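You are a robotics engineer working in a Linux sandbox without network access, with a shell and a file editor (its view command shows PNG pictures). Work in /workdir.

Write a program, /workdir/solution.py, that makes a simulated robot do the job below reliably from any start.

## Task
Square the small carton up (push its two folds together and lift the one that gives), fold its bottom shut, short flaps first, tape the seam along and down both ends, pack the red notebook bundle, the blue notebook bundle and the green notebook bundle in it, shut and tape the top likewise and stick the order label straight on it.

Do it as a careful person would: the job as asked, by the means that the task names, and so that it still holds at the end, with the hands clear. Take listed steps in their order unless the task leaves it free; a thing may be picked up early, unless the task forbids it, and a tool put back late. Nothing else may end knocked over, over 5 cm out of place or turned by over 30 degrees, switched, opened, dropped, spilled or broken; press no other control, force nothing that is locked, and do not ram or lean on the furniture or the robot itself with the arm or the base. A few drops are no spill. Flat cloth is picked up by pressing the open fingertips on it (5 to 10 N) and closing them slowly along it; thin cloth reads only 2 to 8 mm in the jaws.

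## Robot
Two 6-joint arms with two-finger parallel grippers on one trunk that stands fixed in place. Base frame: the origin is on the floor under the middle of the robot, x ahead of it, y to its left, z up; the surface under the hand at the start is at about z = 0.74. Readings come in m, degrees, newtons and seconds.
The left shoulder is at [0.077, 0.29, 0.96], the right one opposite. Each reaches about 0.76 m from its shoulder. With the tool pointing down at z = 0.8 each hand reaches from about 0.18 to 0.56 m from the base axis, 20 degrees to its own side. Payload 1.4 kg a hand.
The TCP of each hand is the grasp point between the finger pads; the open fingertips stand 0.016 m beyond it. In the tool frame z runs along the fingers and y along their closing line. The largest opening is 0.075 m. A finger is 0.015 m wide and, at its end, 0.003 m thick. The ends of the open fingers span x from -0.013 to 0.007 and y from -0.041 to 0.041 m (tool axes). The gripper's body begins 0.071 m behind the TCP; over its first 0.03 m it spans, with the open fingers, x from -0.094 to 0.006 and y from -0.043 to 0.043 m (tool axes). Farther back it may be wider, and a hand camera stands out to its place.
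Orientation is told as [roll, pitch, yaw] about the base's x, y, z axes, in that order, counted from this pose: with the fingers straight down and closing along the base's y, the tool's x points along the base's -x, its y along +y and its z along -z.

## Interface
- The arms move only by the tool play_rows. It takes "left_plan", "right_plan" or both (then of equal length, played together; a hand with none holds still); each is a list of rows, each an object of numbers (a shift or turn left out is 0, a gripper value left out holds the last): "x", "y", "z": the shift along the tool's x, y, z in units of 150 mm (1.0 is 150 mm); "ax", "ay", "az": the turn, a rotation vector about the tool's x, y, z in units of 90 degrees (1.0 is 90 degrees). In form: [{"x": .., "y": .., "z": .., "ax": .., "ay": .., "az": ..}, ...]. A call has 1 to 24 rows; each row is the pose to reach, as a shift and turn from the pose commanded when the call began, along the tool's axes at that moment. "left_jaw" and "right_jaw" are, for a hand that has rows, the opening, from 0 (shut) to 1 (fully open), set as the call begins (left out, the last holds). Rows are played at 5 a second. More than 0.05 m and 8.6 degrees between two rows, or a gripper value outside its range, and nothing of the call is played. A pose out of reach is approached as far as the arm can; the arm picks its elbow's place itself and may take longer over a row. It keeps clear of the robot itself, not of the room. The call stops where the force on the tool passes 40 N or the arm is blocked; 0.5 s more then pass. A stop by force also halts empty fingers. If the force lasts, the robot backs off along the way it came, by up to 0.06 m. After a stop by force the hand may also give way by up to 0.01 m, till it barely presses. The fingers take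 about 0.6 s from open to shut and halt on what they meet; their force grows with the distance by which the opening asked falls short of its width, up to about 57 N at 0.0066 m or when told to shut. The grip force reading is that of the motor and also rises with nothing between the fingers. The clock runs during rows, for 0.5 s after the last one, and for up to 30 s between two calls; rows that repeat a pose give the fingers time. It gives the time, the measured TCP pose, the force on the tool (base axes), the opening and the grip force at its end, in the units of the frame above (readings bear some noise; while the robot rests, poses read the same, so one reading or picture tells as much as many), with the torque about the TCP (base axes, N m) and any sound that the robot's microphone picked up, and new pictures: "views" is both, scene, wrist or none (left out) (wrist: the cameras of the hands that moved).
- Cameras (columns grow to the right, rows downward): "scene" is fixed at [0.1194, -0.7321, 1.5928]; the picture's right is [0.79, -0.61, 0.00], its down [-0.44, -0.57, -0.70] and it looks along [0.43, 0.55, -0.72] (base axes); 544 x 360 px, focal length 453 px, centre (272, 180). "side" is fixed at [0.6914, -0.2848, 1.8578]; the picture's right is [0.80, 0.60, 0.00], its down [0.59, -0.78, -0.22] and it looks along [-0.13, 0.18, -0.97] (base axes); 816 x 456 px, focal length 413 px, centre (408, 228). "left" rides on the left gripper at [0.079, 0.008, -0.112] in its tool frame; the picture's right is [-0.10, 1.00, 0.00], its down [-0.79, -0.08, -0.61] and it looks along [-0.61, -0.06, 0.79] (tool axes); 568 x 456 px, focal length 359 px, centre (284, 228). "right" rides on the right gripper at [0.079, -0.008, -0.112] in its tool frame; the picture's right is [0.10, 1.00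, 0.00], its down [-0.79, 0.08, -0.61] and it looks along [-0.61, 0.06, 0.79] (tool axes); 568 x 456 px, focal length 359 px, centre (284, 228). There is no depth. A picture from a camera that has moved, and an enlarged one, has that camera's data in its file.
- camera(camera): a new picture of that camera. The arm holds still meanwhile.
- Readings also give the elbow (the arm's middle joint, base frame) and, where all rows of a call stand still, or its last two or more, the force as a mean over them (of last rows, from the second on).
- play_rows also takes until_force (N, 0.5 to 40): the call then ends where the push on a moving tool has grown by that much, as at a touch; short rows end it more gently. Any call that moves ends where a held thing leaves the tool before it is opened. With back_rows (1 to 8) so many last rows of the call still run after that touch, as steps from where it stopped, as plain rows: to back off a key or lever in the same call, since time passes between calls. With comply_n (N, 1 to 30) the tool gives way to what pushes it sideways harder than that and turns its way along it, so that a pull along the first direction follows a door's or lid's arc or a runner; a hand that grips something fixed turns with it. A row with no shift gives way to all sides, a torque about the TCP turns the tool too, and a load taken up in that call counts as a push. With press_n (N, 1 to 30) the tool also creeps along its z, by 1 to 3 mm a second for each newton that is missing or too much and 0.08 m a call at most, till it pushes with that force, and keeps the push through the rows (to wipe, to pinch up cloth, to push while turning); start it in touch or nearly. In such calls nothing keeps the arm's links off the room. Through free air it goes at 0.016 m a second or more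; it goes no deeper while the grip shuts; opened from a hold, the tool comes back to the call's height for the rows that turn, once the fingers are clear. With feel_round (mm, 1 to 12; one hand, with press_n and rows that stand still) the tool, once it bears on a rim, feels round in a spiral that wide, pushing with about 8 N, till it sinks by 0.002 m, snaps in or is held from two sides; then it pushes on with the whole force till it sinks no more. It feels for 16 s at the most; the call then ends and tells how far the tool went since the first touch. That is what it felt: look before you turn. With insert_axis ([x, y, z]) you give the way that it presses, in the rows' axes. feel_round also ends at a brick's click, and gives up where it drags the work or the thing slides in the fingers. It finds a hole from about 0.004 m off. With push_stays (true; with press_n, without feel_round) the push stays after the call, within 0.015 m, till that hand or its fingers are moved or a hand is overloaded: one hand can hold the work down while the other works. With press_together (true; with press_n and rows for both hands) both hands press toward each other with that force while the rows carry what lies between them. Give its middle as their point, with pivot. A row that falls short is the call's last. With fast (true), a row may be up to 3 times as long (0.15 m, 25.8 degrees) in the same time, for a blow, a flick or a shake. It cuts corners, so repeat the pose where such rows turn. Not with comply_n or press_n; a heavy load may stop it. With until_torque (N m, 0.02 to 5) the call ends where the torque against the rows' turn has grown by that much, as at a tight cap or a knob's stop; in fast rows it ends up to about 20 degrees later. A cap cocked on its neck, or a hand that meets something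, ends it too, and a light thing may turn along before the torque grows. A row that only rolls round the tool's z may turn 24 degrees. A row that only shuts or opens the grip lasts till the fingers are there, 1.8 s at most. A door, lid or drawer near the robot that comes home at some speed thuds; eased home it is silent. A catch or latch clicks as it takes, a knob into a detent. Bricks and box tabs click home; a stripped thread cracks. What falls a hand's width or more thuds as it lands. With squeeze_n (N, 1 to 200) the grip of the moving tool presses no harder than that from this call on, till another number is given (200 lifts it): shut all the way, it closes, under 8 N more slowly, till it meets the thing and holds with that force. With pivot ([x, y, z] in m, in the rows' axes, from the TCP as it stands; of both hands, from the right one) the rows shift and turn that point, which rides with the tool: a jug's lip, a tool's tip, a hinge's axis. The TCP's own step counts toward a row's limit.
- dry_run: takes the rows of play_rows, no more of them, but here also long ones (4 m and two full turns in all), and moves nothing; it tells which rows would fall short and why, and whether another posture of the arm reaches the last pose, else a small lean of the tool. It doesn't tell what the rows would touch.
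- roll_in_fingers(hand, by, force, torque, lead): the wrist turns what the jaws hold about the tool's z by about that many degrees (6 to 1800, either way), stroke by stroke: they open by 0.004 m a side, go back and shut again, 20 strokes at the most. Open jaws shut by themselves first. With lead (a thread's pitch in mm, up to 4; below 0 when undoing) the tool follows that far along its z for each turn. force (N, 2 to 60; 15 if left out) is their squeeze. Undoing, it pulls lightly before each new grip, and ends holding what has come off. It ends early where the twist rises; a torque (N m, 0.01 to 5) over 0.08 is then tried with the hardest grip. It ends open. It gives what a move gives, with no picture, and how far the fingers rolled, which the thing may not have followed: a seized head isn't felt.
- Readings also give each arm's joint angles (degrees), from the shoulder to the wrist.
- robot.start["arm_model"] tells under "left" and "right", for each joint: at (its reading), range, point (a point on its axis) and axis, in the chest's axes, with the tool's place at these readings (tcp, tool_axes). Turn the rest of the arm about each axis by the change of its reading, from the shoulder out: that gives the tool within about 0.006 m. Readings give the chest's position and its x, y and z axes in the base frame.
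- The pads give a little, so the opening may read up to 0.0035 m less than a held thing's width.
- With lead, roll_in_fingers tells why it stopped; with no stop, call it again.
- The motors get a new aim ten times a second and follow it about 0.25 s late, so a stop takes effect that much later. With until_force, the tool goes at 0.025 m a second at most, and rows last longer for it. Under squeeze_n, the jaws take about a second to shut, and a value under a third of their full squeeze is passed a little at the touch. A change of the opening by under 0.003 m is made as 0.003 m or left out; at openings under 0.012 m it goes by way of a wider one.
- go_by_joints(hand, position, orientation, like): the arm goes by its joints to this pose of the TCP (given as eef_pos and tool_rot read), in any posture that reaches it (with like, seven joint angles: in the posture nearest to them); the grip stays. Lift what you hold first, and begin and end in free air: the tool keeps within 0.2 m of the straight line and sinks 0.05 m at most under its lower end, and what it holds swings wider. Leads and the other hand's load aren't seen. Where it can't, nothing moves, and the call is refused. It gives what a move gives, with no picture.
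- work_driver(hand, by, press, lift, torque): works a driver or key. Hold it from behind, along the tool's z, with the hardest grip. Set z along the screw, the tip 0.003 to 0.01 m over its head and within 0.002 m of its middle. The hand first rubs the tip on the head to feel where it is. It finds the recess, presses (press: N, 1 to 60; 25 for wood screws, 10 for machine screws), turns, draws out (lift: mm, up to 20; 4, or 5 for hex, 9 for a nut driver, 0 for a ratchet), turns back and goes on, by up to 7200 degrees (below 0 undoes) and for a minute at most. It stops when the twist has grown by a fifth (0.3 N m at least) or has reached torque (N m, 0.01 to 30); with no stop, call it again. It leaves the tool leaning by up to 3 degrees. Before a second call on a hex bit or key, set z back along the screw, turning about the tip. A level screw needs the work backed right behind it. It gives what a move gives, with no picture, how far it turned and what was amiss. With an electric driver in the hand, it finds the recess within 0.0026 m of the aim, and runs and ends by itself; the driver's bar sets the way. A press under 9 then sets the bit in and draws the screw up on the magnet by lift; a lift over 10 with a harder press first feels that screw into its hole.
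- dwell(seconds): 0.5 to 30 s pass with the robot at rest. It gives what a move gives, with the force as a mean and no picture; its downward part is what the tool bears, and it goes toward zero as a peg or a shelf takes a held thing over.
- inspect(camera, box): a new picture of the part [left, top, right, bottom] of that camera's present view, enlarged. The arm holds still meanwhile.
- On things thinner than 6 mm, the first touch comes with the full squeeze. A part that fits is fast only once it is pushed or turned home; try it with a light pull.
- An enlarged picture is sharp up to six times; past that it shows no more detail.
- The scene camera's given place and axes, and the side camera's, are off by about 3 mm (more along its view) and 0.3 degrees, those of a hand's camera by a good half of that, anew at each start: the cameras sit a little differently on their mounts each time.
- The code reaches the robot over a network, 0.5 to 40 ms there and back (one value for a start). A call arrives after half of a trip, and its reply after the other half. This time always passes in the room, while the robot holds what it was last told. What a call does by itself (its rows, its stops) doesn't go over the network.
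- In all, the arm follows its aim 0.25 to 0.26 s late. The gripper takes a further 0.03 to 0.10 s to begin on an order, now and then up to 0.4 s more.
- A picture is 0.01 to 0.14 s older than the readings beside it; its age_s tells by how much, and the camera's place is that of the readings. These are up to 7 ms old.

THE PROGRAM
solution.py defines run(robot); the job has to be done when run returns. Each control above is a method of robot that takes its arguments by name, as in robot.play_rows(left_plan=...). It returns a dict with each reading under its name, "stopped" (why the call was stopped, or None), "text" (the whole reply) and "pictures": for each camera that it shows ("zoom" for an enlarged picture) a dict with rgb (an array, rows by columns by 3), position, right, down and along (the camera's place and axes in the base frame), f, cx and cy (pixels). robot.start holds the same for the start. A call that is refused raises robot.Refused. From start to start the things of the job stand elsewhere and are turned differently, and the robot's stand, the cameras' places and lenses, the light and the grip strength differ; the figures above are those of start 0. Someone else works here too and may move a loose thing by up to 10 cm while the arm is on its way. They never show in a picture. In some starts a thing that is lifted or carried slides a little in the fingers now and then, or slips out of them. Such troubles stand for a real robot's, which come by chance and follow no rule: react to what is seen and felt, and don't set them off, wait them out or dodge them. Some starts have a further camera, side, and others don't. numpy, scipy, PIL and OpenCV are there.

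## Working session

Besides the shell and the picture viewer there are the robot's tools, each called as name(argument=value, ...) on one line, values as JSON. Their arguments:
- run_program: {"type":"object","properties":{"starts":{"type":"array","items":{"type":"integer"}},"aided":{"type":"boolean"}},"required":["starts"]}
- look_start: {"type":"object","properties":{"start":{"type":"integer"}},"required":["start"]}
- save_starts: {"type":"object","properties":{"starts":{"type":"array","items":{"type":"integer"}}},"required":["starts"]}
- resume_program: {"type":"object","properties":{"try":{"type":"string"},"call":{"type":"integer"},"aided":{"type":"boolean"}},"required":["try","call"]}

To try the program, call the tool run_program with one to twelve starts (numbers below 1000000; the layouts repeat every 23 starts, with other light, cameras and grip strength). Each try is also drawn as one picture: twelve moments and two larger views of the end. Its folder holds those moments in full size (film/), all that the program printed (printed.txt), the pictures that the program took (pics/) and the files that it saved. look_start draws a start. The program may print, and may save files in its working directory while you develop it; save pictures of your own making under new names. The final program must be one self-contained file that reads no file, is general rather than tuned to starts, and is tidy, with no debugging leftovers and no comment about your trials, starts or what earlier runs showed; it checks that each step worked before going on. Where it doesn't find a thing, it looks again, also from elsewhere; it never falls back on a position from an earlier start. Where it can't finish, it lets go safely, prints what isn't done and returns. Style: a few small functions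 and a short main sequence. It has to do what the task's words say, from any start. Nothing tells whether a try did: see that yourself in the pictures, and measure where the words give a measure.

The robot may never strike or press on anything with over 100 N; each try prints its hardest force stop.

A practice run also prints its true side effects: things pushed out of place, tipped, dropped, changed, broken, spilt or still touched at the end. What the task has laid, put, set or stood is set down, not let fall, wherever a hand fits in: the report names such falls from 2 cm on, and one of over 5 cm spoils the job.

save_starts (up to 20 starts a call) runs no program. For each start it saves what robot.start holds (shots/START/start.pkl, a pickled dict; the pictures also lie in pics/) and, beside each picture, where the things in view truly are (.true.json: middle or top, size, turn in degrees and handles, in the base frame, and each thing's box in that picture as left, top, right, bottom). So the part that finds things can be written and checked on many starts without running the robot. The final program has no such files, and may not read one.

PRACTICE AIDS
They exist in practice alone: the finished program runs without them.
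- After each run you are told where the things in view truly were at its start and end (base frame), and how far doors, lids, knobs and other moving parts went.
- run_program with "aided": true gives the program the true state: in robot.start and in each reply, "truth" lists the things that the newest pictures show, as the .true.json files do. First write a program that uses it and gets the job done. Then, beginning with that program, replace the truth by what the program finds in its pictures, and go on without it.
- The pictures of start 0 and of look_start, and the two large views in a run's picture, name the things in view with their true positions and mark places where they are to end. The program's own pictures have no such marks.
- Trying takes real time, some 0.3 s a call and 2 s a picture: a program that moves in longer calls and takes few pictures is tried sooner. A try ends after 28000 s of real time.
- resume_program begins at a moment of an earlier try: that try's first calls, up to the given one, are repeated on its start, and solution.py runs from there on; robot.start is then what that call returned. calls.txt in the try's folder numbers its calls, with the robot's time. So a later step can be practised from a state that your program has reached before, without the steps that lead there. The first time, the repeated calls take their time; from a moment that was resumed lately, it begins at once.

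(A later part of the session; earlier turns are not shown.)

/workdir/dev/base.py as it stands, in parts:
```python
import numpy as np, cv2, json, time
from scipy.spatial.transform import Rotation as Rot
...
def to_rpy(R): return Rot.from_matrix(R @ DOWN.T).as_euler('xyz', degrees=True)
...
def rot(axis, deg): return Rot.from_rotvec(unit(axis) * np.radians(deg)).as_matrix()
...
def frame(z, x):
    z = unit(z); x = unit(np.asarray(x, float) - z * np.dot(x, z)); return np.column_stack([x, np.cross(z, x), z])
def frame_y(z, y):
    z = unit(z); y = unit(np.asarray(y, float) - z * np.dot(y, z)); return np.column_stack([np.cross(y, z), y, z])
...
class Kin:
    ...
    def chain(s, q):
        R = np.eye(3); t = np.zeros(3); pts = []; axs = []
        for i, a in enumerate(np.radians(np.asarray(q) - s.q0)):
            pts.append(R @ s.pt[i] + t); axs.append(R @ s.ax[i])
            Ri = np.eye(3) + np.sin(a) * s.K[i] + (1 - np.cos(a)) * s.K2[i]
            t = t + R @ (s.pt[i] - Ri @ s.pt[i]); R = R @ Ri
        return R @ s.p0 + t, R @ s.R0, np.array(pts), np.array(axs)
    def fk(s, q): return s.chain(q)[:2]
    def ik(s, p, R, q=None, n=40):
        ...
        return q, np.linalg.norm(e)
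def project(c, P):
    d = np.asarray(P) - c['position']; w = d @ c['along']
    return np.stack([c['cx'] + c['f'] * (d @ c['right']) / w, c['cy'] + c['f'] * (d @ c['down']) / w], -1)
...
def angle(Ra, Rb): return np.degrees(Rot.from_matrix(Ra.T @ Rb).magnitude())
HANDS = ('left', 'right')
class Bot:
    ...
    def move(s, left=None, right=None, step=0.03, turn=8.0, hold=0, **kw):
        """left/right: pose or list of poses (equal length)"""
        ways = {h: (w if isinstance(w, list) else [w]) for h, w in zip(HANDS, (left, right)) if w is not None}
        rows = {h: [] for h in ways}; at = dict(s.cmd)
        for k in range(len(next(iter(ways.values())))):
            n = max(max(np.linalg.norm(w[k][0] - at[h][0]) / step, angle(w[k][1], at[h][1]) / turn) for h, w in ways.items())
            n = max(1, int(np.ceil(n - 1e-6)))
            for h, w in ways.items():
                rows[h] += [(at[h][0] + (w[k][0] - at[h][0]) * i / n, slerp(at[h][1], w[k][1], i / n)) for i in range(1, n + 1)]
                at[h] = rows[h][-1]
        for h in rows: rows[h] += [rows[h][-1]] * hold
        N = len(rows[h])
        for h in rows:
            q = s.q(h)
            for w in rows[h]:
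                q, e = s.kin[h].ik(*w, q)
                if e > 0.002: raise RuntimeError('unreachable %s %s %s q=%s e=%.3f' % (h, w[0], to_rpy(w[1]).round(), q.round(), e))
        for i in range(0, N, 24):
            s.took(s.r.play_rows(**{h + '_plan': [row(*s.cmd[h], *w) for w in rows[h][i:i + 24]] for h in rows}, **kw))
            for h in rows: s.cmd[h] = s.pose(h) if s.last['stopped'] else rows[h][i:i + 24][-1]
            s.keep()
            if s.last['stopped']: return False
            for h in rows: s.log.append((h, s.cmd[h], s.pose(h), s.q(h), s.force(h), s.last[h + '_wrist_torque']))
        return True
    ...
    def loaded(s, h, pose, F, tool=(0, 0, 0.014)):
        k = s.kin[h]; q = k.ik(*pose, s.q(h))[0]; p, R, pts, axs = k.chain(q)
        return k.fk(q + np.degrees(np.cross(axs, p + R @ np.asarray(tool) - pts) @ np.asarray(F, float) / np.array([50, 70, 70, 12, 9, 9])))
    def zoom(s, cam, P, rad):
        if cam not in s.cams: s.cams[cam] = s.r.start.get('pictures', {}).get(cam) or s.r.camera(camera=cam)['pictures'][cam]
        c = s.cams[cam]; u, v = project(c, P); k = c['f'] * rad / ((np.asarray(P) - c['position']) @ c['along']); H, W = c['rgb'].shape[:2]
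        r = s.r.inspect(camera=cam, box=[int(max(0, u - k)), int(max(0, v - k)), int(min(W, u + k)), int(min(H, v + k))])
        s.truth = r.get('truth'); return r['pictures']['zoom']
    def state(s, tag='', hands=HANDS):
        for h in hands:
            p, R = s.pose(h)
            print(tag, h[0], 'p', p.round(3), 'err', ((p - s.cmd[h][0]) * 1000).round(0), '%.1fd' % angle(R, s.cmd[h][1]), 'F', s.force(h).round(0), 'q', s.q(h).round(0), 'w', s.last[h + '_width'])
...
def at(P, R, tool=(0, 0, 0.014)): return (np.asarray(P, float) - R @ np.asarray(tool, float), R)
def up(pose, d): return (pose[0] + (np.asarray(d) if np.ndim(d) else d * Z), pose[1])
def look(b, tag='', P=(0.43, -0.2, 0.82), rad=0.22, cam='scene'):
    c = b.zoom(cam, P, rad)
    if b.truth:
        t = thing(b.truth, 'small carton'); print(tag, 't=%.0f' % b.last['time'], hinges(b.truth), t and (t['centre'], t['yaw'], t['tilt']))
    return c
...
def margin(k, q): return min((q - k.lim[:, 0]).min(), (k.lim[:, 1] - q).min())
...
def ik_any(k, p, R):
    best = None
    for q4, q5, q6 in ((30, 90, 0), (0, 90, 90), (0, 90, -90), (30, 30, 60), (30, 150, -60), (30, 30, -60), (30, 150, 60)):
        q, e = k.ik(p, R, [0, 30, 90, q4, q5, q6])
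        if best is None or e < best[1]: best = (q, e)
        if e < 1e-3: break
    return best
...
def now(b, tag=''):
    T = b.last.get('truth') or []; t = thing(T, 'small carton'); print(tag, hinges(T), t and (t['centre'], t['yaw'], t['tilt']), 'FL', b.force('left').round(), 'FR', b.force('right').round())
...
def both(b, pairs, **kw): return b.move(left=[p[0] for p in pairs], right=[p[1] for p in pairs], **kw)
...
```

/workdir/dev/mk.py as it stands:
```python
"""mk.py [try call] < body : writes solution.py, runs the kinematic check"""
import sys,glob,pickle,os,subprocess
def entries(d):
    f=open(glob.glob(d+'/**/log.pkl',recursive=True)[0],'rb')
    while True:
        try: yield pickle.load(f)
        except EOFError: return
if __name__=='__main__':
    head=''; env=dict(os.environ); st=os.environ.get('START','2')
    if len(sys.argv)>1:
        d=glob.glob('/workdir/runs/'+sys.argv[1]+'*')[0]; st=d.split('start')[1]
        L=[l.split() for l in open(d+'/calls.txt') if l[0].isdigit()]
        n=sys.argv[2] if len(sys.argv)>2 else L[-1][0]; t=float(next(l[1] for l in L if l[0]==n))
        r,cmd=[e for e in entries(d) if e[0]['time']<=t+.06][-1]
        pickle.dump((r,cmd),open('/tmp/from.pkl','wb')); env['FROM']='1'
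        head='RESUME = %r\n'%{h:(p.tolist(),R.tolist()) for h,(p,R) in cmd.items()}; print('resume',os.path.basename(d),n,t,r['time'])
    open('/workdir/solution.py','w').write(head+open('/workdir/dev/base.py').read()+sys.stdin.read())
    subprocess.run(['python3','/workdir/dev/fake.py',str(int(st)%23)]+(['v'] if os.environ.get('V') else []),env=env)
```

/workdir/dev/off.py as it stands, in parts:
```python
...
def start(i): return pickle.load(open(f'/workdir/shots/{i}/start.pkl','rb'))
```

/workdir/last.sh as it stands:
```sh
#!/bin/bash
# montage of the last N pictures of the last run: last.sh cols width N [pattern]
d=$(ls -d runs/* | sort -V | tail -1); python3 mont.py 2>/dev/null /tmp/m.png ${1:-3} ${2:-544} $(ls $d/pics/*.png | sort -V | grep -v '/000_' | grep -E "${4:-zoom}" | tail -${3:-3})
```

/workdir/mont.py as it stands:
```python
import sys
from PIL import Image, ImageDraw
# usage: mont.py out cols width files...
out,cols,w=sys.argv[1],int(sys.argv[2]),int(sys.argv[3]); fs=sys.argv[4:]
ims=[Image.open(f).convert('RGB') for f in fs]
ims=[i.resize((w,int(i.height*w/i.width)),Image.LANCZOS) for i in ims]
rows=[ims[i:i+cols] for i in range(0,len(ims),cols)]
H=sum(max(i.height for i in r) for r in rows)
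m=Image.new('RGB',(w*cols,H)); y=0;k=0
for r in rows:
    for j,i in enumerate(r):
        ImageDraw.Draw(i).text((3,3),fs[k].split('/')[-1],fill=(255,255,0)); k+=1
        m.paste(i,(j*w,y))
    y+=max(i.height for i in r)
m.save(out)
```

View /tmp/m.png

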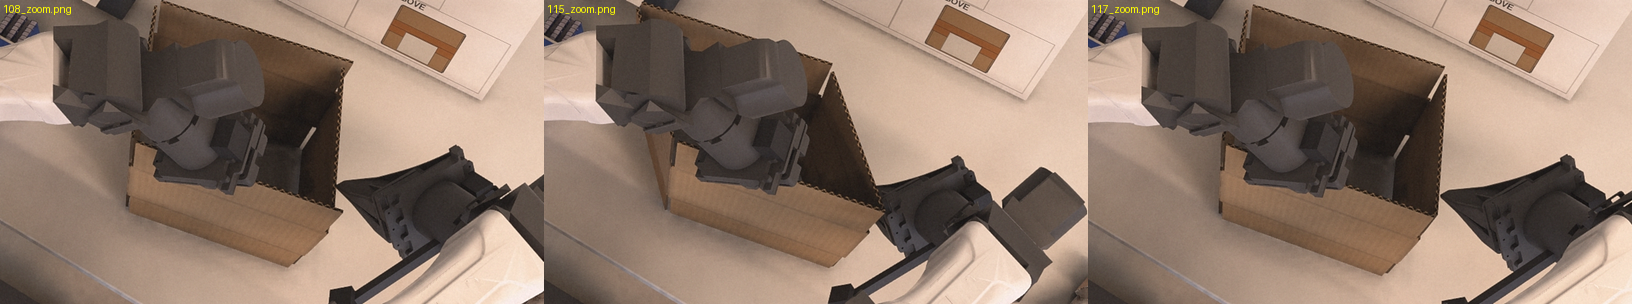

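View /workdir/start0/pics/000_scene.png

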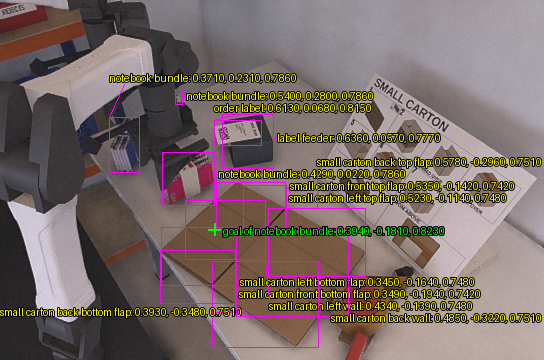

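View /workdir/start0/pics/000_side.png

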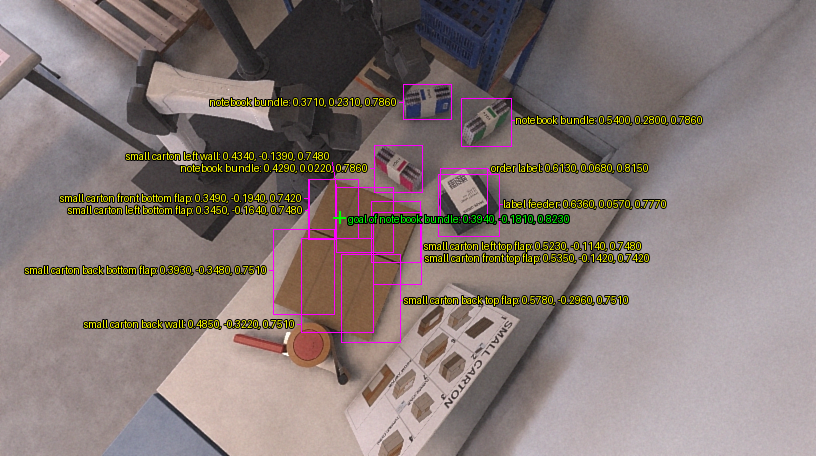

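```bash
cd /workdir && python3 - <<'E'
import sys; sys.path.insert(0,'dev')
from off import *
from mk import entries
L=list(entries('runs/033_start2'))
for t in L[1][0]['truth']: print({k:v for k,v in t.items() if k!='box'})
S=start(2); K={h:Kin(S,h) for h in HANDS}
for cy in (-.22,-.15,-.08):
  for cx in (.38,.45):
    for h,s in (('left',1),('right',-1)):
      out=[]
      for sg in (1,-1):
        for t in (0,20,35,50):
            n=s*Y; R=frame_y(-Z*np.cos(np.radians(t))-n*np.sin(np.radians(t)),sg*X)
            m=[]
            for P in (np.array([cx,cy,.995])+.12*n,np.array([cx,cy,.91])+.05*n):
                q,e=ik_any(K[h],*at(P,R)); m.append(margin(K[h],q) if e<1e-3 else -e*1000)
            out.append('%s%d:%d/%d'%('cam_in' if R[:,0]@n<0 else 'cam_out',t,*m))
      print(cx,cy,h,' '.join(out))
E
```

```text
{'name': 'small carton', 'centre': [0.354, -0.229, 0.88], 'size': [0.22, 0.111, 0.004], 'yaw': -79.0, 'tilt': 90, 'foot_top_z': [0.822, 0.937]}
{'name': 'notebook bundle', 'centre': [0.333, 0.257, 0.786], 'size': [0.044, 0.127, 0.093], 'yaw': 92.0, 'tilt': 0, 'foot_top_z': [0.74, 0.833]}
{'name': 'small carton inside', 'top': [0.434, -0.215, 0.929], 'size': [0.208, 0.148], 'yaw': -79.0}
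{'name': 'notebook bundle', 'centre': [0.405, 0.132, 0.786], 'size': [0.044, 0.127, 0.093], 'yaw': -90.0, 'tilt': 0, 'foot_top_z': [0.74, 0.833]}
{'name': 'notebook bundle', 'centre': [0.492, 0.283, 0.786], 'size': [0.044, 0.127, 0.093], 'yaw': 27.0, 'tilt': 0, 'foot_top_z': [0.74, 0.833]}
{'name': 'order label', 'centre': [0.59, 0.1, 0.815], 'size': [0.076, 0.114, 0.0], 'yaw': -90.0, 'tilt': 0, 'foot_top_z': [0.814, 0.816]}
{'name': 'small carton front bottom flap', 'centre': [0.355, -0.231, 0.976], 'handles': [[0.349, -0.196, 1.009]], 'moves': 'turns', 'axis': [-0.19, 0.98, 0.02], 'pivot': [0.354, -0.23, 0.935], 'now': 0.4, 'shut_open': [90.0, 0.0]}
{'name': 'small carton right bottom flap', 'centre': [0.457, -0.333, 0.969], 'handles': [[0.432, -0.331, 1.002]], 'moves': 'turns', 'axis': [-1.0, -0.03, 0.01], 'pivot': [0.457, -0.337, 0.929], 'now': 6.4, 'shut_open': [90.0, 0.0]}
{'name': 'small carton left bottom flap', 'centre': [0.415, -0.118, 0.973], 'handles': [[0.441, -0.118, 1.005]], 'moves': 'turns', 'axis': [1.0, 0.03, -0.01], 'pivot': [0.415, -0.117, 0.933], 'now': -0.0, 'shut_open': [90.0, 0.0]}
{'name': 'small carton right wall', 'centre': [0.457, -0.336, 0.877], 'moves': 'turns', 'axis': [0.01, -0.01, 1.0], 'pivot': [0.376, -0.337, 0.878], 'now': 80.8, 'shut_open': [90.0, 0.0]}
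{'name': 'small carton left wall', 'centre': [0.414, -0.117, 0.881], 'moves': 'turns', 'axis': [0.01, -0.01, 1.0], 'pivot': [0.494, -0.116, 0.88], 'now': 80.8, 'shut_open': [90.0, 0.0]}
{'name': 'small carton back bottom flap', 'centre': [0.518, -0.225, 0.975], 'handles': [[0.525, -0.261, 1.006]], 'moves': 'turns', 'axis': [0.19, -0.98, -0.02], 'pivot': [0.518, -0.224, 0.934], 'now': -0.0, 'shut_open': [90.0, 0.0]}
{'name': 'small carton front top flap', 'centre': [0.353, -0.228, 0.783], 'handles': [[0.353, -0.227, 0.751]], 'moves': 'turns', 'axis': [0.19, -0.98, -0.02], 'pivot': [0.353, -0.229, 0.824], 'now': 0.7, 'shut_open': [90.0, 0.0]}
{'name': 'small carton back wall', 'centre': [0.517, -0.224, 0.878], 'moves': 'turns', 'axis': [0.01, -0.01, 1.0], 'pivot': [0.536, -0.332, 0.876], 'now': 99.2, 'shut_open': [90.0, 0.0]}
{'name': 'small carton left top flap', 'centre': [0.414, -0.116, 0.788], 'handles': [[0.413, -0.115, 0.756]], 'moves': 'turns', 'axis': [-1.0, -0.03, 0.01], 'pivot': [0.414, -0.116, 0.829], 'now': 0.4, 'shut_open': [90.0, 0.0]}
{'name': 'small carton right top flap', 'centre': [0.455, -0.335, 0.785], 'handles': [[0.455, -0.335, 0.752]], 'moves': 'turns', 'axis': [1.0, 0.03, -0.01], 'pivot': [0.456, -0.336, 0.825], 'now': -0.0, 'shut_open': [90.0, 0.0]}
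0.38 -0.22 left cam_out0:-74/-71 cam_out20:-21/-26 cam_out35:22/34 cam_out50:49/57 cam_in0:-88/-96 cam_in20:-58/-79 cam_in35:-59/-82 cam_in50:-72/-97
0.38 -0.22 right cam_in0:4/24 cam_in20:0/24 cam_in35:-27/22 cam_in50:-66/16 cam_out0:4/23 cam_out20:-2/23 cam_out35:-43/19 cam_out50:-94/6
0.45 -0.22 left cam_out0:-88/-102 cam_out20:-45/-64 cam_out35:-17/-20 cam_out50:36/48 cam_in0:-88/-91 cam_in20:-42/-63 cam_in35:-39/-63 cam_in50:-52/-79
0.45 -0.22 right cam_in0:-13/18 cam_in20:-39/19 cam_in35:-71/16 cam_in50:-132/10 cam_out0:-6/18 cam_out20:-40/18 cam_out35:-90/15 cam_out50:-206/9
0.38 -0.15 left cam_out0:-70/-40 cam_out20:4/17 cam_out35:27/43 cam_out50:47/53 cam_in0:-67/-70 cam_in20:-31/-58 cam_in35:-28/-59 cam_in50:-37/-72
0.38 -0.15 right cam_in0:4/18 cam_in20:5/28 cam_in35:3/31 cam_in50:-3/30 cam_out0:4/22 cam_out20:4/28 cam_out35:1/30 cam_out50:-27/25
0.45 -0.15 left cam_out0:-73/-62 cam_out20:-26/-24 cam_out35:11/28 cam_out50:36/50 cam_in0:-67/-60 cam_in20:-13/-39 cam_in35:-9/-39 cam_in50:-18/-52
0.45 -0.15 right cam_in0:-6/18 cam_in20:0/24 cam_in35:-6/25 cam_in50:-27/24 cam_out0:-12/15 cam_out20:-9/21 cam_out35:-21/24 cam_out50:-55/23
0.38 -0.08 left cam_out0:-115/-38 cam_out20:11/27 cam_out35:25/46 cam_out50:40/48 cam_in0:-21/-48 cam_in20:0/-31 cam_in35:3/-28 cam_in50:3/-37
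0.38 -0.08 right cam_in0:4/6 cam_in20:10/15 cam_in35:12/21 cam_in50:12/27 cam_out0:3/19 cam_out20:8/31 cam_out35:10/38 cam_out50:9/39
0.45 -0.08 left cam_out0:-48/-36 cam_out20:-43/12 cam_out35:15/35 cam_out50:31/46 cam_in0:-113/-29 cam_in20:4/-13 cam_in35:7/-9 cam_in50:7/-18
0.45 -0.08 right cam_in0:-9/10 cam_in20:5/17 cam_in35:8/22 cam_in50:8/27 cam_out0:-33/10 cam_out20:1/23 cam_out35:4/30 cam_out50:4/36
```

```bash
cd /workdir && cat > /tmp/h1.py <<'E'
def sn(a): return np.sin(np.radians(a))
def cs(a): return np.cos(np.radians(a))
def ends(b, c, yaw, phi, z, out, F, tl=35, tr=35, Fz=0):
    u = rot(Z, yaw) @ Y; w = np.cross(u, Z); n = u * sn(phi) + w * cs(phi); P = []
    for h, s, t in (('left', 1, tl), ('right', -1, tr)):
        R = frame(-Z * cs(t) - s * n * sn(t), s * n)
        P.append(b.loaded(h, at(np.array([*c, z]) + s * (.107 * u + out * n), R), -s * F * n - Fz * Z))
    return P
E
cat /tmp/h1.py - <<'E' | python3 dev/mk.py 029 68
def run(robot):
    b = Bot(robot); c = np.array([.432, -.246]); P = (.4, -.12, .93)
    b.move(left=up(b.cmd['left'], (0, .03, .03)), right=up(b.cmd['right'], (0, -.03, .02)))
    both(b, [ends(b, c, 10, 73, .90, .07, 0, 50, 15)], left_jaw=1, right_jaw=1)
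    both(b, [ends(b, c, 10, 73, .90, .01, 0, 50, 30)], step=.01); look(b, P=(*c, .93), cam='side')
    both(b, [ends(b, c, 10, 78, .90, .005, 4, 50, 30)], step=.01); now(b)
    c = np.array([.40, -.10])
    both(b, [ends(b, c, 0, 90, .905, .005, 4, 40, 40)], step=.015); now(b); b.state(); look(b, P=P, cam='side')
    both(b, [ends(b, c, 0, 115, .905, .005, 5, 40, 40)], step=.015, turn=4); now(b); b.state(); look(b, P=P, cam='side')
    both(b, [ends(b, c, 0, 105, .905, .04, 0, 40, 40)], step=.03); now(b); look(b, P=P, cam='side')
E
```

```text
FAKE FAIL unreachable right [ 0.4475 -0.427   0.9274] [35. -8. -0.] q=[-28.  54.  44.  88.  56. -35.] e=0.032 [(200, "b.move(left=up(b.cmd['left'], (0, .03, .03)), right=up(b.cmd['right'],"), (98, "if e > 0.002: raise RuntimeError('unreachable %s %s %s q=%s e=%.3f' % ")]
resume 029_start2 68 131.9 131.8
```

```bash
cd /workdir && python3 - <<'E'
s=open('dev/base.py').read()
s=s.replace('''def project(c, P):''','''    def near(s, p, R, q, w=0.02, n=40):
        """nearest reachable joints, the position first"""
        lo, hi = s.lim[:, 0] + 2, s.lim[:, 1] - 2; q = np.clip(q, lo, hi)
        for _ in range(n):
            pc, Rc, pts, axs = s.chain(q)
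            e = np.r_[p - pc, w * Rot.from_matrix(R @ Rc.T).as_rotvec()]
            Jm = np.vstack([np.cross(axs, pc - pts).T, w * axs.T])
            for _ in range(3):
                dq = np.degrees(np.linalg.solve(Jm.T @ Jm + 1e-6 * np.eye(6), Jm.T @ e))
                stuck = ((q <= lo) & (dq < 0)) | ((q >= hi) & (dq > 0))
                if not stuck.any(): break
                Jm[:, stuck] = 0
            if np.abs(dq).max() < .02: break
            q = np.clip(q + dq * min(1, 12 / np.abs(dq).max()), lo, hi)
        return q
def project(c, P):''')
s=s.replace('''            for w in rows[h]:
                q, e = s.kin[h].ik(*w, q)
                if e > 0.002: raise RuntimeError('unreachable %s %s %s q=%s e=%.3f' % (h, w[0], to_rpy(w[1]).round(), q.round(), e))
''','''            worst = (0, None)
            for i, w in enumerate(rows[h]):
                q = s.kin[h].near(*w, q); got = s.kin[h].fk(q); e, a = np.linalg.norm(got[0] - w[0]), angle(got[1], w[1])
                if e > 0.006 or a > 30: raise RuntimeError('unreachable %s %s %s q=%s e=%.3f a=%.0f' % (h, w[0], to_rpy(w[1]).round(), q.round(), e, a))
                if a > .2: rows[h][i] = got
                if a > worst[0]: worst = (a, w[0].round(3), q.round())
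            if worst[0] > 3: print('  RELAXED %s %.0f' % (h, worst[0]), *worst[1:], file=sys.stderr if type(s.r).__name__ == 'Fake' else sys.stdout)
''').replace('import numpy as np, cv2, json, time','import numpy as np, cv2, json, time, sys')
open('dev/base.py','w').write(s)
E
cat > /tmp/e.py <<'E'
def run(robot):
    b = Bot(robot); c = np.array([.432, -.246]); P = (.4, -.12, .93)
    b.move(left=up(b.cmd['left'], (0, .03, .03)), right=up(b.cmd['right'], (0, -.02, .0)))
    both(b, [ends(b, c, 10, 73, .90, .07, 0, 50, 15)], left_jaw=1, right_jaw=1)
    both(b, [ends(b, c, 10, 73, .90, .01, 0, 50, 30)], step=.01); look(b, P=(*c, .93), cam='side')
    both(b, [ends(b, c, 10, 78, .90, .005, 4, 50, 30)], step=.01); now(b)
    c = np.array([.40, -.10])
    both(b, [ends(b, c, 0, 90, .905, .005, 4, 40, 40)], step=.015); now(b); b.state(); look(b, P=P, cam='side')
    both(b, [ends(b, c, 0, 115, .905, .005, 5, 40, 40)], step=.015, turn=4); now(b); b.state(); look(b, P=P, cam='side')
    both(b, [ends(b, c, 0, 105, .905, .04, 0, 40, 40)], step=.03); now(b); look(b, P=P, cam='side')
E
cat /tmp/h1.py /tmp/e.py | python3 dev/mk.py 029 68
```

```text
fake ok
resume 029_start2 68 131.9 131.8
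```

resume_program(try="029_start2", call=68, aided=true)

```text
start 2: the program ran to its end; ended at 145 s after 12 calls; force stops 0; side effects: none; picture: runs/034_start2/film.png
truly, at the start (base frame, m): small carton middle [0.435, -0.145, 0.742], turned -90.0 degrees; notebook bundle middle [0.307, 0.012, 0.786], turned 97.0 degrees; small carton inside top [0.385, -0.145, 0.823], turned -90.0 degrees; notebook bundle middle [0.405, 0.132, 0.786], turned -90.0 degrees; notebook bundle middle [0.492, 0.283, 0.786], turned 27.0 degrees; order label middle [0.59, 0.1, 0.815], turned -90.0 degrees; small carton left bottom flap middle [0.343, -0.115, 0.748], turned to 0.0 degrees (shut 90.0, open 0.0); small carton front bottom flap middle [0.339, -0.145, 0.742], turned to 0.0 degrees (shut 90.0, open 0.0); small carton left wall middle [0.435, -0.115, 0.748], turned to 2.0 degrees (shut 90.0, open 0.0); small carton back bottom flap middle [0.339, -0.305, 0.751], turned to 0.0 degrees (shut 90.0, open 0.0); small carton left top flap middle [0.527, -0.115, 0.748], turned to 0.0 degrees (shut 90.0, open 0.0); small carton right bottom flap middle [0.343, -0.335, 0.745], turned to -0.0 degrees (shut 90.0, open 0.0); small carton back wall middle [0.435, -0.305, 0.751], turned to 178.0 degrees (shut 90.0, open 0.0); small carton front top flap middle [0.531, -0.145, 0.742], turned to 0.0 degrees (shut 90.0, open 0.0); label feeder middle [0.616, 0.1, 0.777], turned -90.0 degrees; small carton right wall middle [0.435, -0.335, 0.745], turned to 2.0 degrees (shut 90.0, open 0.0)
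truly, at the end (base frame, m): small carton middle [0.301, -0.122, 0.876], turned -87.0 degrees; notebook bundle middle [0.333, 0.257, 0.786], turned 92.0 degrees; small carton inside top [0.382, -0.117, 0.926], turned -87.0 degrees; notebook bundle middle [0.405, 0.132, 0.786], turned -90.0 degrees; notebook bundle middle [0.492, 0.283, 0.786], turned 27.0 degrees; order label middle [0.59, 0.1, 0.815], turned -90.0 degrees; small carton right wall middle [0.388, -0.216, 0.876], turned to 98.9 degrees (shut 90.0, open 0.0); small carton left wall middle [0.374, 0.007, 0.876], turned to 98.9 degrees (shut 90.0, open 0.0); small carton left bottom flap middle [0.374, 0.006, 0.969], turned to 1.5 degrees (shut 90.0, open 0.0); small carton right bottom flap middle [0.386, -0.209, 0.968], turned to 10.4 degrees (shut 90.0, open 0.0); small carton right top flap middle [0.388, -0.216, 0.784], turned to -0.0 degrees (shut 90.0, open 0.0); small carton left top flap middle [0.374, 0.007, 0.784], turned to 0.4 degrees (shut 90.0, open 0.0); small carton back wall middle [0.461, -0.087, 0.876], turned to 81.1 degrees (shut 90.0, open 0.0); small carton back bottom flap middle [0.462, -0.087, 0.973], turned to -1.4 degrees (shut 90.0, open 0.0); small carton front bottom flap middle [0.3, -0.122, 0.973], turned to -1.4 degrees (shut 90.0, open 0.0); small carton back top flap middle [0.461, -0.087, 0.78], turned to -0.3 degrees (shut 90.0, open 0.0)
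truly, parts that move: small carton left bottom flap turns from 90 (shut) to 0 (open) degrees: 0 at the start, 0 to 11.3 on the way, 1.5 at the end; small carton front bottom flap turns from 90 (shut) to 0 (open) degrees: 0 at the start, -8.3 to 0.7 on the way, -1.4 at the end; small carton left wall turns from 90 (shut) to 0 (open) degrees: 2 at the start, 2 to 116.2 on the way, 98.9 at the end; small carton back bottom flap turns from 90 (shut) to 0 (open) degrees: 0 at the start, -6.3 to 0 on the way, -1.4 at the end; small carton left top flap turns from 90 (shut) to 0 (open) degrees: 0 at the start, 0 to 0.4 on the way, 0.4 at the end; small carton right bottom flap turns from 90 (shut) to 0 (open) degrees: -0 at the start, -0 to 24.9 on the way, 10.4 at the end; small carton back wall turns from 90 (shut) to 0 (open) degrees: 178 at the start, 63.8 to 178 on the way, 81.1 at the end; small carton front top flap turns from 90 (shut) to 0 (open) degrees: 0 at the start, 0 to 1.2 on the way, 1.2 at the end
 t=138 kbf=-1 kw=106 fbf=0 ftf=0 lbf=3 ltf=0 lw=73 rbf=11 rtf=0 rw=73 ([0.341, -0.217, 0.88], -81.0, 90)
 kbf=-6 ktf=0 kw=109 fbf=0 lbf=6 ltf=0 lw=70 rbf=24 rtf=0 rw=70 ([0.33, -0.233, 0.884], -77.0, 91) FL [9. 3. 2.] FR [-7. -5. -1.]
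 kbf=-6 ktf=0 kw=99 fbf=0 lbf=7 ltf=0 lw=80 rbf=24 rtf=0 rw=80 ([0.3, -0.103, 0.883], -84.0, 90) FL [1. 6. 1.] FR [  6. -11.  -1.]
 l p [0.396 0.017 0.918] err [ 1. 18. -7.] 5.3d F [1. 6. 1.] q [ 31.  24.  94.  39.  54. -51.] w 0.0745
 r p [ 0.405 -0.236  0.907] err [  8. -36. -15.] 8.1d F [  6. -11.  -1.] q [ -0.  18. 102.  59.  53. -88.] w 0.0748
 t=142 kbf=-6 ktf=0 kw=99 fbf=0 lbf=7 ltf=0 lw=80 rbf=24 rtf=0 rw=80 ([0.3, -0.103, 0.883], -84.0, 90)
 kbf=-3 kw=63 fbf=-8 ftf=1 lbf=11 ltf=0 lw=116 rbf=21 rtf=0 rw=116 ([0.313, -0.135, 0.879], -95.0, 89) FL [2. 7. 0.] FR [-5. -7. -2.]
 l p [0.405 0.026 0.92 ] err [  2.  30. -15.] 7.1d F [2. 7. 0.] q [ 34.  16. 107.  21.  72. -23.] w 0.0745
 r p [ 0.396 -0.226  0.913] err [  3. -30.  -8.] 5.6d F [-5. -7. -2.] q [   2.   29.   86.   83.   55. -115.] w 0.0745
 t=144 kbf=-3 kw=63 fbf=-8 ftf=1 lbf=11 ltf=0 lw=116 rbf=21 rtf=0 rw=116 ([0.313, -0.135, 0.879], -95.0, 89)
 kbf=-1 ktf=0 kw=81 fbf=-1 lbf=1 ltf=0 lw=98 rbf=10 rtf=0 rw=98 ([0.301, -0.122, 0.876], -87.0, 90) FL [ 6. -4. -1.] FR [2. 0. 0.]
 t=145 kbf=-1 ktf=0 kw=81 fbf=-1 lbf=1 ltf=0 lw=98 rbf=10 rtf=0 rw=98 ([0.301, -0.122, 0.876], -87.0, 90)
```

```bash
cd /workdir && ./last.sh 4 450 4
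```

```text
(no output)
```

View /tmp/m.png

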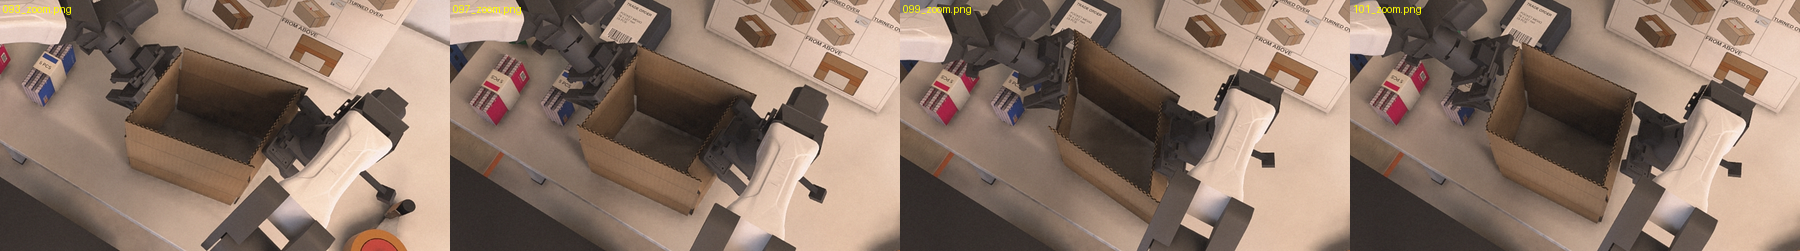

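```bash
cd /workdir
cat >> dev/base.py <<'E'
def sn(a): return np.sin(np.radians(a))
def cs(a): return np.cos(np.radians(a))
def on_flap(H, n, a, r, off=.005): return H + r * (cs(a) * Z - sn(a) * n) + off * (sn(a) * Z + cs(a) * n), -(sn(a) * Z + cs(a) * n)
E
cat > /tmp/e.py <<'E'
def run(robot):
    b = Bot(robot); c = np.array([.381, -.105, .928]); P = (.4, -.12, .93); u = rot(Z, 0) @ Y
    def fl(a, F, r=.06, t=45):
        out = []
        for h, s in (('left', 1), ('right', -1)):
            p, d = on_flap(c + s * .107 * u, s * u, a, r); out.append(b.loaded(h, at(p, frame(-Z * cs(t) - s * u * sn(t), s * u)), F * d))
        return out
    both(b, [fl(-25, 0)]); both(b, [fl(0, 0)], step=.01); now(b)
    for a in (15, 30, 50, 70, 90, 115):
        both(b, [fl(a - 10, 2), fl(a, 2)], step=.01); now(b, a)
        if a in (30, 115): b.zoom('side', P, .2); b.state()
    both(b, [[up(p, .1) for p in fl(80, 0)]]); now(b); look(b, P=P, cam='side', rad=.2)
E
cat /tmp/e.py | python3 dev/mk.py 034
```

```text
fake ok
resume 034_start2 80 144.9 144.8
```

resume_program(try="034_start2", call=80, aided=true)

```text
start 2: the program ran to its end; ended at 157 s after 13 calls; force stops 0; side effects: none; picture: runs/035_start2/film.png
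truly, at the start (base frame, m): small carton middle [0.435, -0.145, 0.742], turned -90.0 degrees; notebook bundle middle [0.307, 0.012, 0.786], turned 97.0 degrees; small carton inside top [0.385, -0.145, 0.823], turned -90.0 degrees; notebook bundle middle [0.405, 0.132, 0.786], turned -90.0 degrees; notebook bundle middle [0.492, 0.283, 0.786], turned 27.0 degrees; order label middle [0.59, 0.1, 0.815], turned -90.0 degrees; small carton left bottom flap middle [0.343, -0.115, 0.748], turned to 0.0 degrees (shut 90.0, open 0.0); small carton front bottom flap middle [0.339, -0.145, 0.742], turned to 0.0 degrees (shut 90.0, open 0.0); small carton left wall middle [0.435, -0.115, 0.748], turned to 2.0 degrees (shut 90.0, open 0.0); small carton back bottom flap middle [0.339, -0.305, 0.751], turned to 0.0 degrees (shut 90.0, open 0.0); small carton left top flap middle [0.527, -0.115, 0.748], turned to 0.0 degrees (shut 90.0, open 0.0); small carton right bottom flap middle [0.343, -0.335, 0.745], turned to -0.0 degrees (shut 90.0, open 0.0); small carton back wall middle [0.435, -0.305, 0.751], turned to 178.0 degrees (shut 90.0, open 0.0); small carton front top flap middle [0.531, -0.145, 0.742], turned to 0.0 degrees (shut 90.0, open 0.0); label feeder middle [0.616, 0.1, 0.777], turned -90.0 degrees; small carton right wall middle [0.435, -0.335, 0.745], turned to 2.0 degrees (shut 90.0, open 0.0)
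truly, at the end (base frame, m): small carton middle [0.308, -0.111, 0.876], turned -91.0 degrees; notebook bundle middle [0.333, 0.257, 0.786], turned 92.0 degrees; small carton inside top [0.389, -0.112, 0.926], turned -91.0 degrees; notebook bundle middle [0.405, 0.132, 0.786], turned -90.0 degrees; notebook bundle middle [0.492, 0.283, 0.786], turned 27.0 degrees; order label middle [0.59, 0.1, 0.815], turned -90.0 degrees; small carton left bottom flap middle [0.39, -0.035, 0.954], turned to 51.6 degrees (shut 90.0, open 0.0); small carton right bottom flap middle [0.389, -0.193, 0.951], turned to 56.1 degrees (shut 90.0, open 0.0); small carton front bottom flap middle [0.307, -0.111, 0.973], turned to -1.4 degrees (shut 90.0, open 0.0); small carton back bottom flap middle [0.472, -0.118, 0.973], turned to -1.4 degrees (shut 90.0, open 0.0); small carton left wall middle [0.391, -0.003, 0.876], turned to 88.2 degrees (shut 90.0, open 0.0); small carton right wall middle [0.388, -0.227, 0.876], turned to 88.2 degrees (shut 90.0, open 0.0); small carton back wall middle [0.471, -0.118, 0.876], turned to 91.8 degrees (shut 90.0, open 0.0); small carton right top flap middle [0.388, -0.226, 0.784], turned to -0.0 degrees (shut 90.0, open 0.0); small carton left top flap middle [0.391, -0.003, 0.784], turned to 0.4 degrees (shut 90.0, open 0.0); small carton front top flap middle [0.307, -0.111, 0.78], turned to -0.6 degrees (shut 90.0, open 0.0)
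truly, parts that move: small carton left bottom flap turns from 90 (shut) to 0 (open) degrees: 0 at the start, 0 to 103.4 on the way, 51.6 at the end; small carton front bottom flap turns from 90 (shut) to 0 (open) degrees: 0 at the start, -8.3 to 0.7 on the way, -1.4 at the end; small carton left wall turns from 90 (shut) to 0 (open) degrees: 2 at the start, 2 to 116.2 on the way, 88.2 at the end; small carton back bottom flap turns from 90 (shut) to 0 (open) degrees: 0 at the start, -6.3 to 0 on the way, -1.4 at the end; small carton left top flap turns from 90 (shut) to 0 (open) degrees: 0 at the start, 0 to 0.4 on the way, 0.4 at the end; small carton right bottom flap turns from 90 (shut) to 0 (open) degrees: -0 at the start, -0 to 110.9 on the way, 56.1 at the end; small carton back wall turns from 90 (shut) to 0 (open) degrees: 178 at the start, 63.8 to 178 on the way, 91.8 at the end; small carton front top flap turns from 90 (shut) to 0 (open) degrees: 0 at the start, -1.1 to 1.2 on the way, -0.6 at the end
 kbf=-1 kw=87 fbf=-1 ftf=1 lbf=1 ltf=0 lw=92 rbf=10 rtf=0 rw=92 ([0.3, -0.118, 0.876], -87.0, 90) FL [-7.  5. -4.] FR [ 4. -3.  1.]
15 kbf=-1 kw=91 fbf=-1 ftf=1 lbf=9 ltf=0 lw=88 rbf=22 rtf=0 rw=88 ([0.3, -0.11, 0.876], -88.0, 90) FL [-5.  7. -3.] FR [ 4. -5.  3.]
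30 kbf=-1 kw=92 fbf=-1 ftf=1 lbf=18 ltf=0 lw=88 rbf=34 rtf=0 rw=88 ([0.3, -0.11, 0.876], -88.0, 90) FL [-4.  8. -1.] FR [ 4. -5.  4.]
 l p [ 0.375 -0.002  0.988] err [-3. 18. -3.] 3.1d F [-4.  8. -1.] q [ 35.  18.  87.  48.  55. -46.] w 0.0748
 r p [ 0.381 -0.2    0.991] err [  2. -10.  -1.] 2.0d F [ 4. -5.  4.] q [  3.  10.  95.  72.  46. -86.] w 0.0745
50 kbf=-1 kw=92 fbf=-1 ftf=0 lbf=37 ltf=0 lw=88 rbf=52 rtf=0 rw=88 ([0.301, -0.11, 0.876], -88.0, 90) FL [-5.  8.  0.] FR [ 5. -6.  4.]
70 kbf=-1 kw=92 fbf=-1 ftf=0 lbf=54 ltf=0 lw=87 rbf=73 rtf=0 rw=87 ([0.303, -0.109, 0.876], -89.0, 90) FL [-4.  6.  4.] FR [ 4. -4.  5.]
90 kbf=-1 kw=92 fbf=-1 ftf=0 lbf=78 ltf=0 lw=88 rbf=90 rtf=0 rw=88 ([0.306, -0.109, 0.876], -90.0, 90) FL [-1.  3.  5.] FR [ 1. -3.  5.]
115 kbf=-1 kw=91 fbf=-1 ftf=-1 lbf=103 ltf=0 lw=88 rbf=110 rtf=0 rw=88 ([0.308, -0.111, 0.876], -91.0, 90) FL [ 4. -2.  5.] FR [0. 1. 4.]
 l p [ 0.389 -0.048  0.932] err [ 11. -14.  28.] 5.8d F [ 4. -2.  5.] q [ 38.  24.  95.  27.  56. -41.] w 0.0748
 r p [ 0.381 -0.167  0.923] err [ 2.  6. 13.] 2.1d F [0. 1. 4.] q [  8.  11. 110.  50.  46. -77.] w 0.0745
 kbf=-1 kw=91 fbf=-1 ftf=0 lbf=51 ltf=0 lw=88 rbf=56 rtf=0 rw=88 ([0.308, -0.111, 0.876], -91.0, 90) FL [-6.  4. -4.] FR [ 1. -0.  2.]
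 t=157 kbf=-1 kw=91 fbf=-1 ftf=0 lbf=51 ltf=0 lw=88 rbf=56 rtf=0 rw=88 ([0.308, -0.111, 0.876], -91.0, 90)
```

```bash
cd /workdir && ./last.sh 3 600 3
```

```text
(no output)
```

View /tmp/m.png

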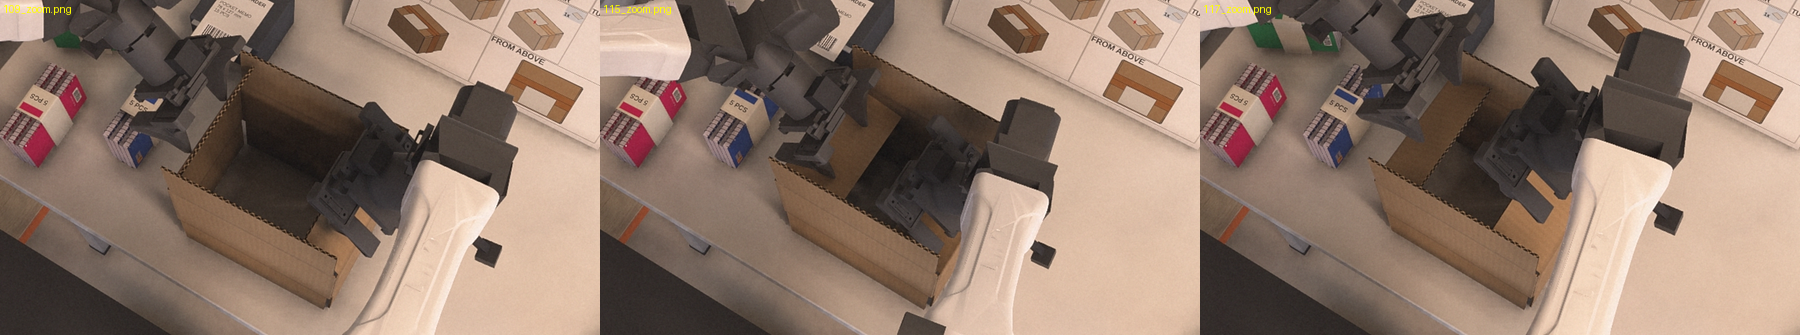

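```bash
cd /workdir && cp /tmp/e.py dev/short.py
cat > /tmp/e.py <<'E'
def run(robot):
    b = Bot(robot); c = np.array([.389, -.114, .932]); P = (.4, -.12, .93)
    RL = rot(Y, 30) @ frame(-Z * cs(55) - Y * sn(55), Y); RR = rot(Y, -30) @ frame(-Z * cs(35) + Y * sn(35), -Y)
    def fl(a, F, r=.065):
        out = []
        for h, s, R in (('left', 1, RL), ('right', -1, RR)):
            p, d = on_flap(c + s * .08 * X, s * X, a, r); out.append(b.loaded(h, at(p + s * .01 * Y, R), F * d))
        return out
    both(b, [[up(p, .05) for p in fl(-20, 0)], fl(-20, 0)], left_jaw=0, right_jaw=0); both(b, [fl(0, 0)], step=.01); now(b)
    for a, F in ((15, 3), (25, 4), (35, 5), (50, 5), (70, 4), (90, 4)):
        both(b, [fl(a - 10, F), fl(a, F)], step=.01); now(b, a)
        if a in (35, 90): b.zoom('side', P, .2); b.state()
    both(b, [[up(p, .1) for p in fl(60, 0)]]); now(b); look(b, P=P, cam='side', rad=.2)
E
cat /tmp/e.py | python3 dev/mk.py 035
```

```text
FAKE FAIL unreachable left [ 0.4174 -0.0913  1.0495] [-45. -45. -55.] q=[ 34.  57.  18.  78.  33. -25.] e=0.007 a=2 [(224, "both(b, [[up(p, .1) for p in fl(60, 0)]]); now(b); look(b, P=P, cam='s"), (204, 'def both(b, pairs, **kw): return b.move(left=[p[0] for p in pairs], ri')]
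resume 035_start2 93 156.6 156.6
```

```bash
cd /workdir && sed -i 's/up(p, .1) for p in fl(60, 0)/up(p, .06) for p in fl(50, 0)/' /tmp/e.py && cat /tmp/e.py | python3 dev/mk.py 035
```

```text
FAKE FAIL unreachable left [ 0.4264 -0.0925  1.0445] [-45. -45. -54.] q=[ 33.  63.   7.  82.  33. -25.] e=0.008 a=3 [(224, "both(b, [[up(p, .06) for p in fl(50, 0)]]); now(b); look(b, P=P, cam='"), (204, 'def both(b, pairs, **kw): return b.move(left=[p[0] for p in pairs], ri')]
resume 035_start2 93 156.6 156.6
```

```bash
cd /workdir && sed -i 's/rot(Y, 30) @ frame(-Z \* cs(55) - Y \* sn(55), Y)/rot(Y, 30) @ frame(-Z * cs(62) - Y * sn(62), Y)/' /tmp/e.py && cat /tmp/e.py | python3 dev/mk.py 035
```

```text
fake ok
resume 035_start2 93 156.6 156.6
```

resume_program(try="035_start2", call=93, aided=true)

```text
start 2: the program ran to its end; ended at 169 s after 13 calls; force stops 0; side effects: none; picture: runs/036_start2/film.png
truly, at the start (base frame, m): small carton middle [0.435, -0.145, 0.742], turned -90.0 degrees; notebook bundle middle [0.307, 0.012, 0.786], turned 97.0 degrees; small carton inside top [0.385, -0.145, 0.823], turned -90.0 degrees; notebook bundle middle [0.405, 0.132, 0.786], turned -90.0 degrees; notebook bundle middle [0.492, 0.283, 0.786], turned 27.0 degrees; order label middle [0.59, 0.1, 0.815], turned -90.0 degrees; small carton left bottom flap middle [0.343, -0.115, 0.748], turned to 0.0 degrees (shut 90.0, open 0.0); small carton front bottom flap middle [0.339, -0.145, 0.742], turned to 0.0 degrees (shut 90.0, open 0.0); small carton left wall middle [0.435, -0.115, 0.748], turned to 2.0 degrees (shut 90.0, open 0.0); small carton back bottom flap middle [0.339, -0.305, 0.751], turned to 0.0 degrees (shut 90.0, open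 0.0); small carton left top flap middle [0.527, -0.115, 0.748], turned to 0.0 degrees (shut 90.0, open 0.0); small carton right bottom flap middle [0.343, -0.335, 0.745], turned to -0.0 degrees (shut 90.0, open 0.0); small carton back wall middle [0.435, -0.305, 0.751], turned to 178.0 degrees (shut 90.0, open 0.0); small carton front top flap middle [0.531, -0.145, 0.742], turned to 0.0 degrees (shut 90.0, open 0.0); label feeder middle [0.616, 0.1, 0.777], turned -90.0 degrees; small carton right wall middle [0.435, -0.335, 0.745], turned to 2.0 degrees (shut 90.0, open 0.0)
truly, at the end (base frame, m): small carton middle [0.361, -0.146, 0.876], turned -71.0 degrees; notebook bundle middle [0.333, 0.257, 0.786], turned 92.0 degrees; small carton inside top [0.438, -0.12, 0.926], turned -71.0 degrees; notebook bundle middle [0.405, 0.132, 0.786], turned -90.0 degrees; notebook bundle middle [0.492, 0.283, 0.786], turned 27.0 degrees; order label middle [0.59, 0.1, 0.815], turned -90.0 degrees; small carton front bottom flap middle [0.362, -0.146, 0.973], turned to 1.5 degrees (shut 90.0, open 0.0); small carton left bottom flap middle [0.413, -0.046, 0.954], turned to 51.4 degrees (shut 90.0, open 0.0); small carton back bottom flap middle [0.516, -0.098, 0.973], turned to 1.3 degrees (shut 90.0, open 0.0); small carton right bottom flap middle [0.465, -0.196, 0.951], turned to 55.9 degrees (shut 90.0, open 0.0); small carton left wall middle [0.403, -0.016, 0.876], turned to 88.7 degrees (shut 90.0, open 0.0); small carton back wall middle [0.517, -0.097, 0.876], turned to 91.3 degrees (shut 90.0, open 0.0); small carton right wall middle [0.475, -0.228, 0.876], turned to 88.7 degrees (shut 90.0, open 0.0); small carton front top flap middle [0.361, -0.146, 0.78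], turned to 0.3 degrees (shut 90.0, open 0.0); small carton left top flap middle [0.404, -0.016, 0.784], turned to 0.4 degrees (shut 90.0, open 0.0); small carton back top flap middle [0.517, -0.097, 0.78], turned to -0.4 degrees (shut 90.0, open 0.0)
truly, parts that move: small carton left bottom flap turns from 90 (shut) to 0 (open) degrees: 0 at the start, 0 to 103.4 on the way, 51.4 at the end; small carton front bottom flap turns from 90 (shut) to 0 (open) degrees: 0 at the start, -1.4 to 3.7 on the way, 1.5 at the end; small carton left wall turns from 90 (shut) to 0 (open) degrees: 2 at the start, 2 to 98.9 on the way, 88.7 at the end; small carton back bottom flap turns from 90 (shut) to 0 (open) degrees: 0 at the start, -1.4 to 4.1 on the way, 1.3 at the end; small carton left top flap turns from 90 (shut) to 0 (open) degrees: 0 at the start, 0 to 0.4 on the way, 0.4 at the end; small carton right bottom flap turns from 90 (shut) to 0 (open) degrees: -0 at the start, -0 to 110.9 on the way, 55.9 at the end; small carton back wall turns from 90 (shut) to 0 (open) degrees: 178 at the start, 81.1 to 178 on the way, 91.3 at the end; small carton front top flap turns from 90 (shut) to 0 (open) degrees: 0 at the start, -1.7 to 1 on the way, 0.3 at the end
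 kbf=0 ktf=0 kw=91 fbf=-1 ftf=0 lbf=51 lw=88 rbf=56 rtf=0 rw=88 ([0.308, -0.112, 0.876], -91.0, 90) FL [-5.  4.  1.] FR [-3. -0. -3.]
15 kbf=1 ktf=1 kw=92 fbf=1 ftf=0 lbf=51 ltf=0 lw=88 rbf=56 rw=88 ([0.328, -0.119, 0.877], -89.0, 90) FL [-4.  4. -1.] FR [-4. -1. -4.]
25 kbf=2 ktf=1 kw=91 fbf=2 ftf=0 lbf=51 ltf=0 lw=88 rbf=56 rw=88 ([0.335, -0.128, 0.876], -86.0, 90) FL [ 8. -2.  6.] FR [-3. -1. -1.]
35 kbf=4 ktf=0 kw=90 fbf=3 ftf=0 lbf=51 ltf=0 lw=89 rbf=56 rw=89 ([0.339, -0.137, 0.876], -83.0, 90) FL [10. -2.  7.] FR [-4.  0.  2.]
 l p [ 0.436 -0.099  1.003] err [23. -1. 26.] 8.4d F [10. -2.  7.] q [ 32.  50.  46.  50.  27. -22.] w 0.0
 r p [ 0.334 -0.142  0.991] err [-13.  -0.  -4.] 2.2d F [-4.  0.  2.] q [ 29. -22. 129.  33.  75. -63.] w 0.0
50 kbf=4 ktf=0 kw=90 fbf=3 ftf=0 lbf=51 ltf=0 lw=89 rbf=56 rw=89 ([0.344, -0.142, 0.876], -80.0, 90) FL [10. -1. 10.] FR [-7.  2.  2.]
70 kbf=4 kw=90 fbf=2 ftf=-1 lbf=51 ltf=0 lw=89 rbf=56 rtf=0 rw=89 ([0.348, -0.144, 0.876], -79.0, 90) FL [ 7. -1. 11.] FR [-4.  0.  4.]
90 kbf=4 kw=90 fbf=1 ftf=-1 lbf=51 ltf=0 lw=89 rbf=56 rtf=0 rw=89 ([0.351, -0.144, 0.876], -78.0, 90) FL [ 1.  2. 15.] FR [-3.  0.  3.]
 l p [ 0.445 -0.099  0.996] err [ 39. -14.  79.] 18.7d F [ 1.  2. 15.] q [ 32.  39.  71.  22.  31. -20.] w 0.0
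 r p [ 0.342 -0.14   0.924] err [-11.   0.  -1.] 2.3d F [-3.  0.  3.] q [ 26. -12. 134.  24.  70. -65.] w 0.0
 kbf=1 ktf=0 kw=91 fbf=1 ftf=0 lbf=51 ltf=0 lw=88 rbf=55 rw=88 ([0.361, -0.146, 0.876], -71.0, 90) FL [-11.   5.  -4.] FR [-1. -2. -3.]
 t=169 kbf=1 ktf=0 kw=91 fbf=1 ftf=0 lbf=51 ltf=0 lw=88 rbf=55 rw=88 ([0.361, -0.146, 0.876], -71.0, 90)
```

```bash
cd /workdir && ./last.sh 3 600 3
```

```text
(no output)
```

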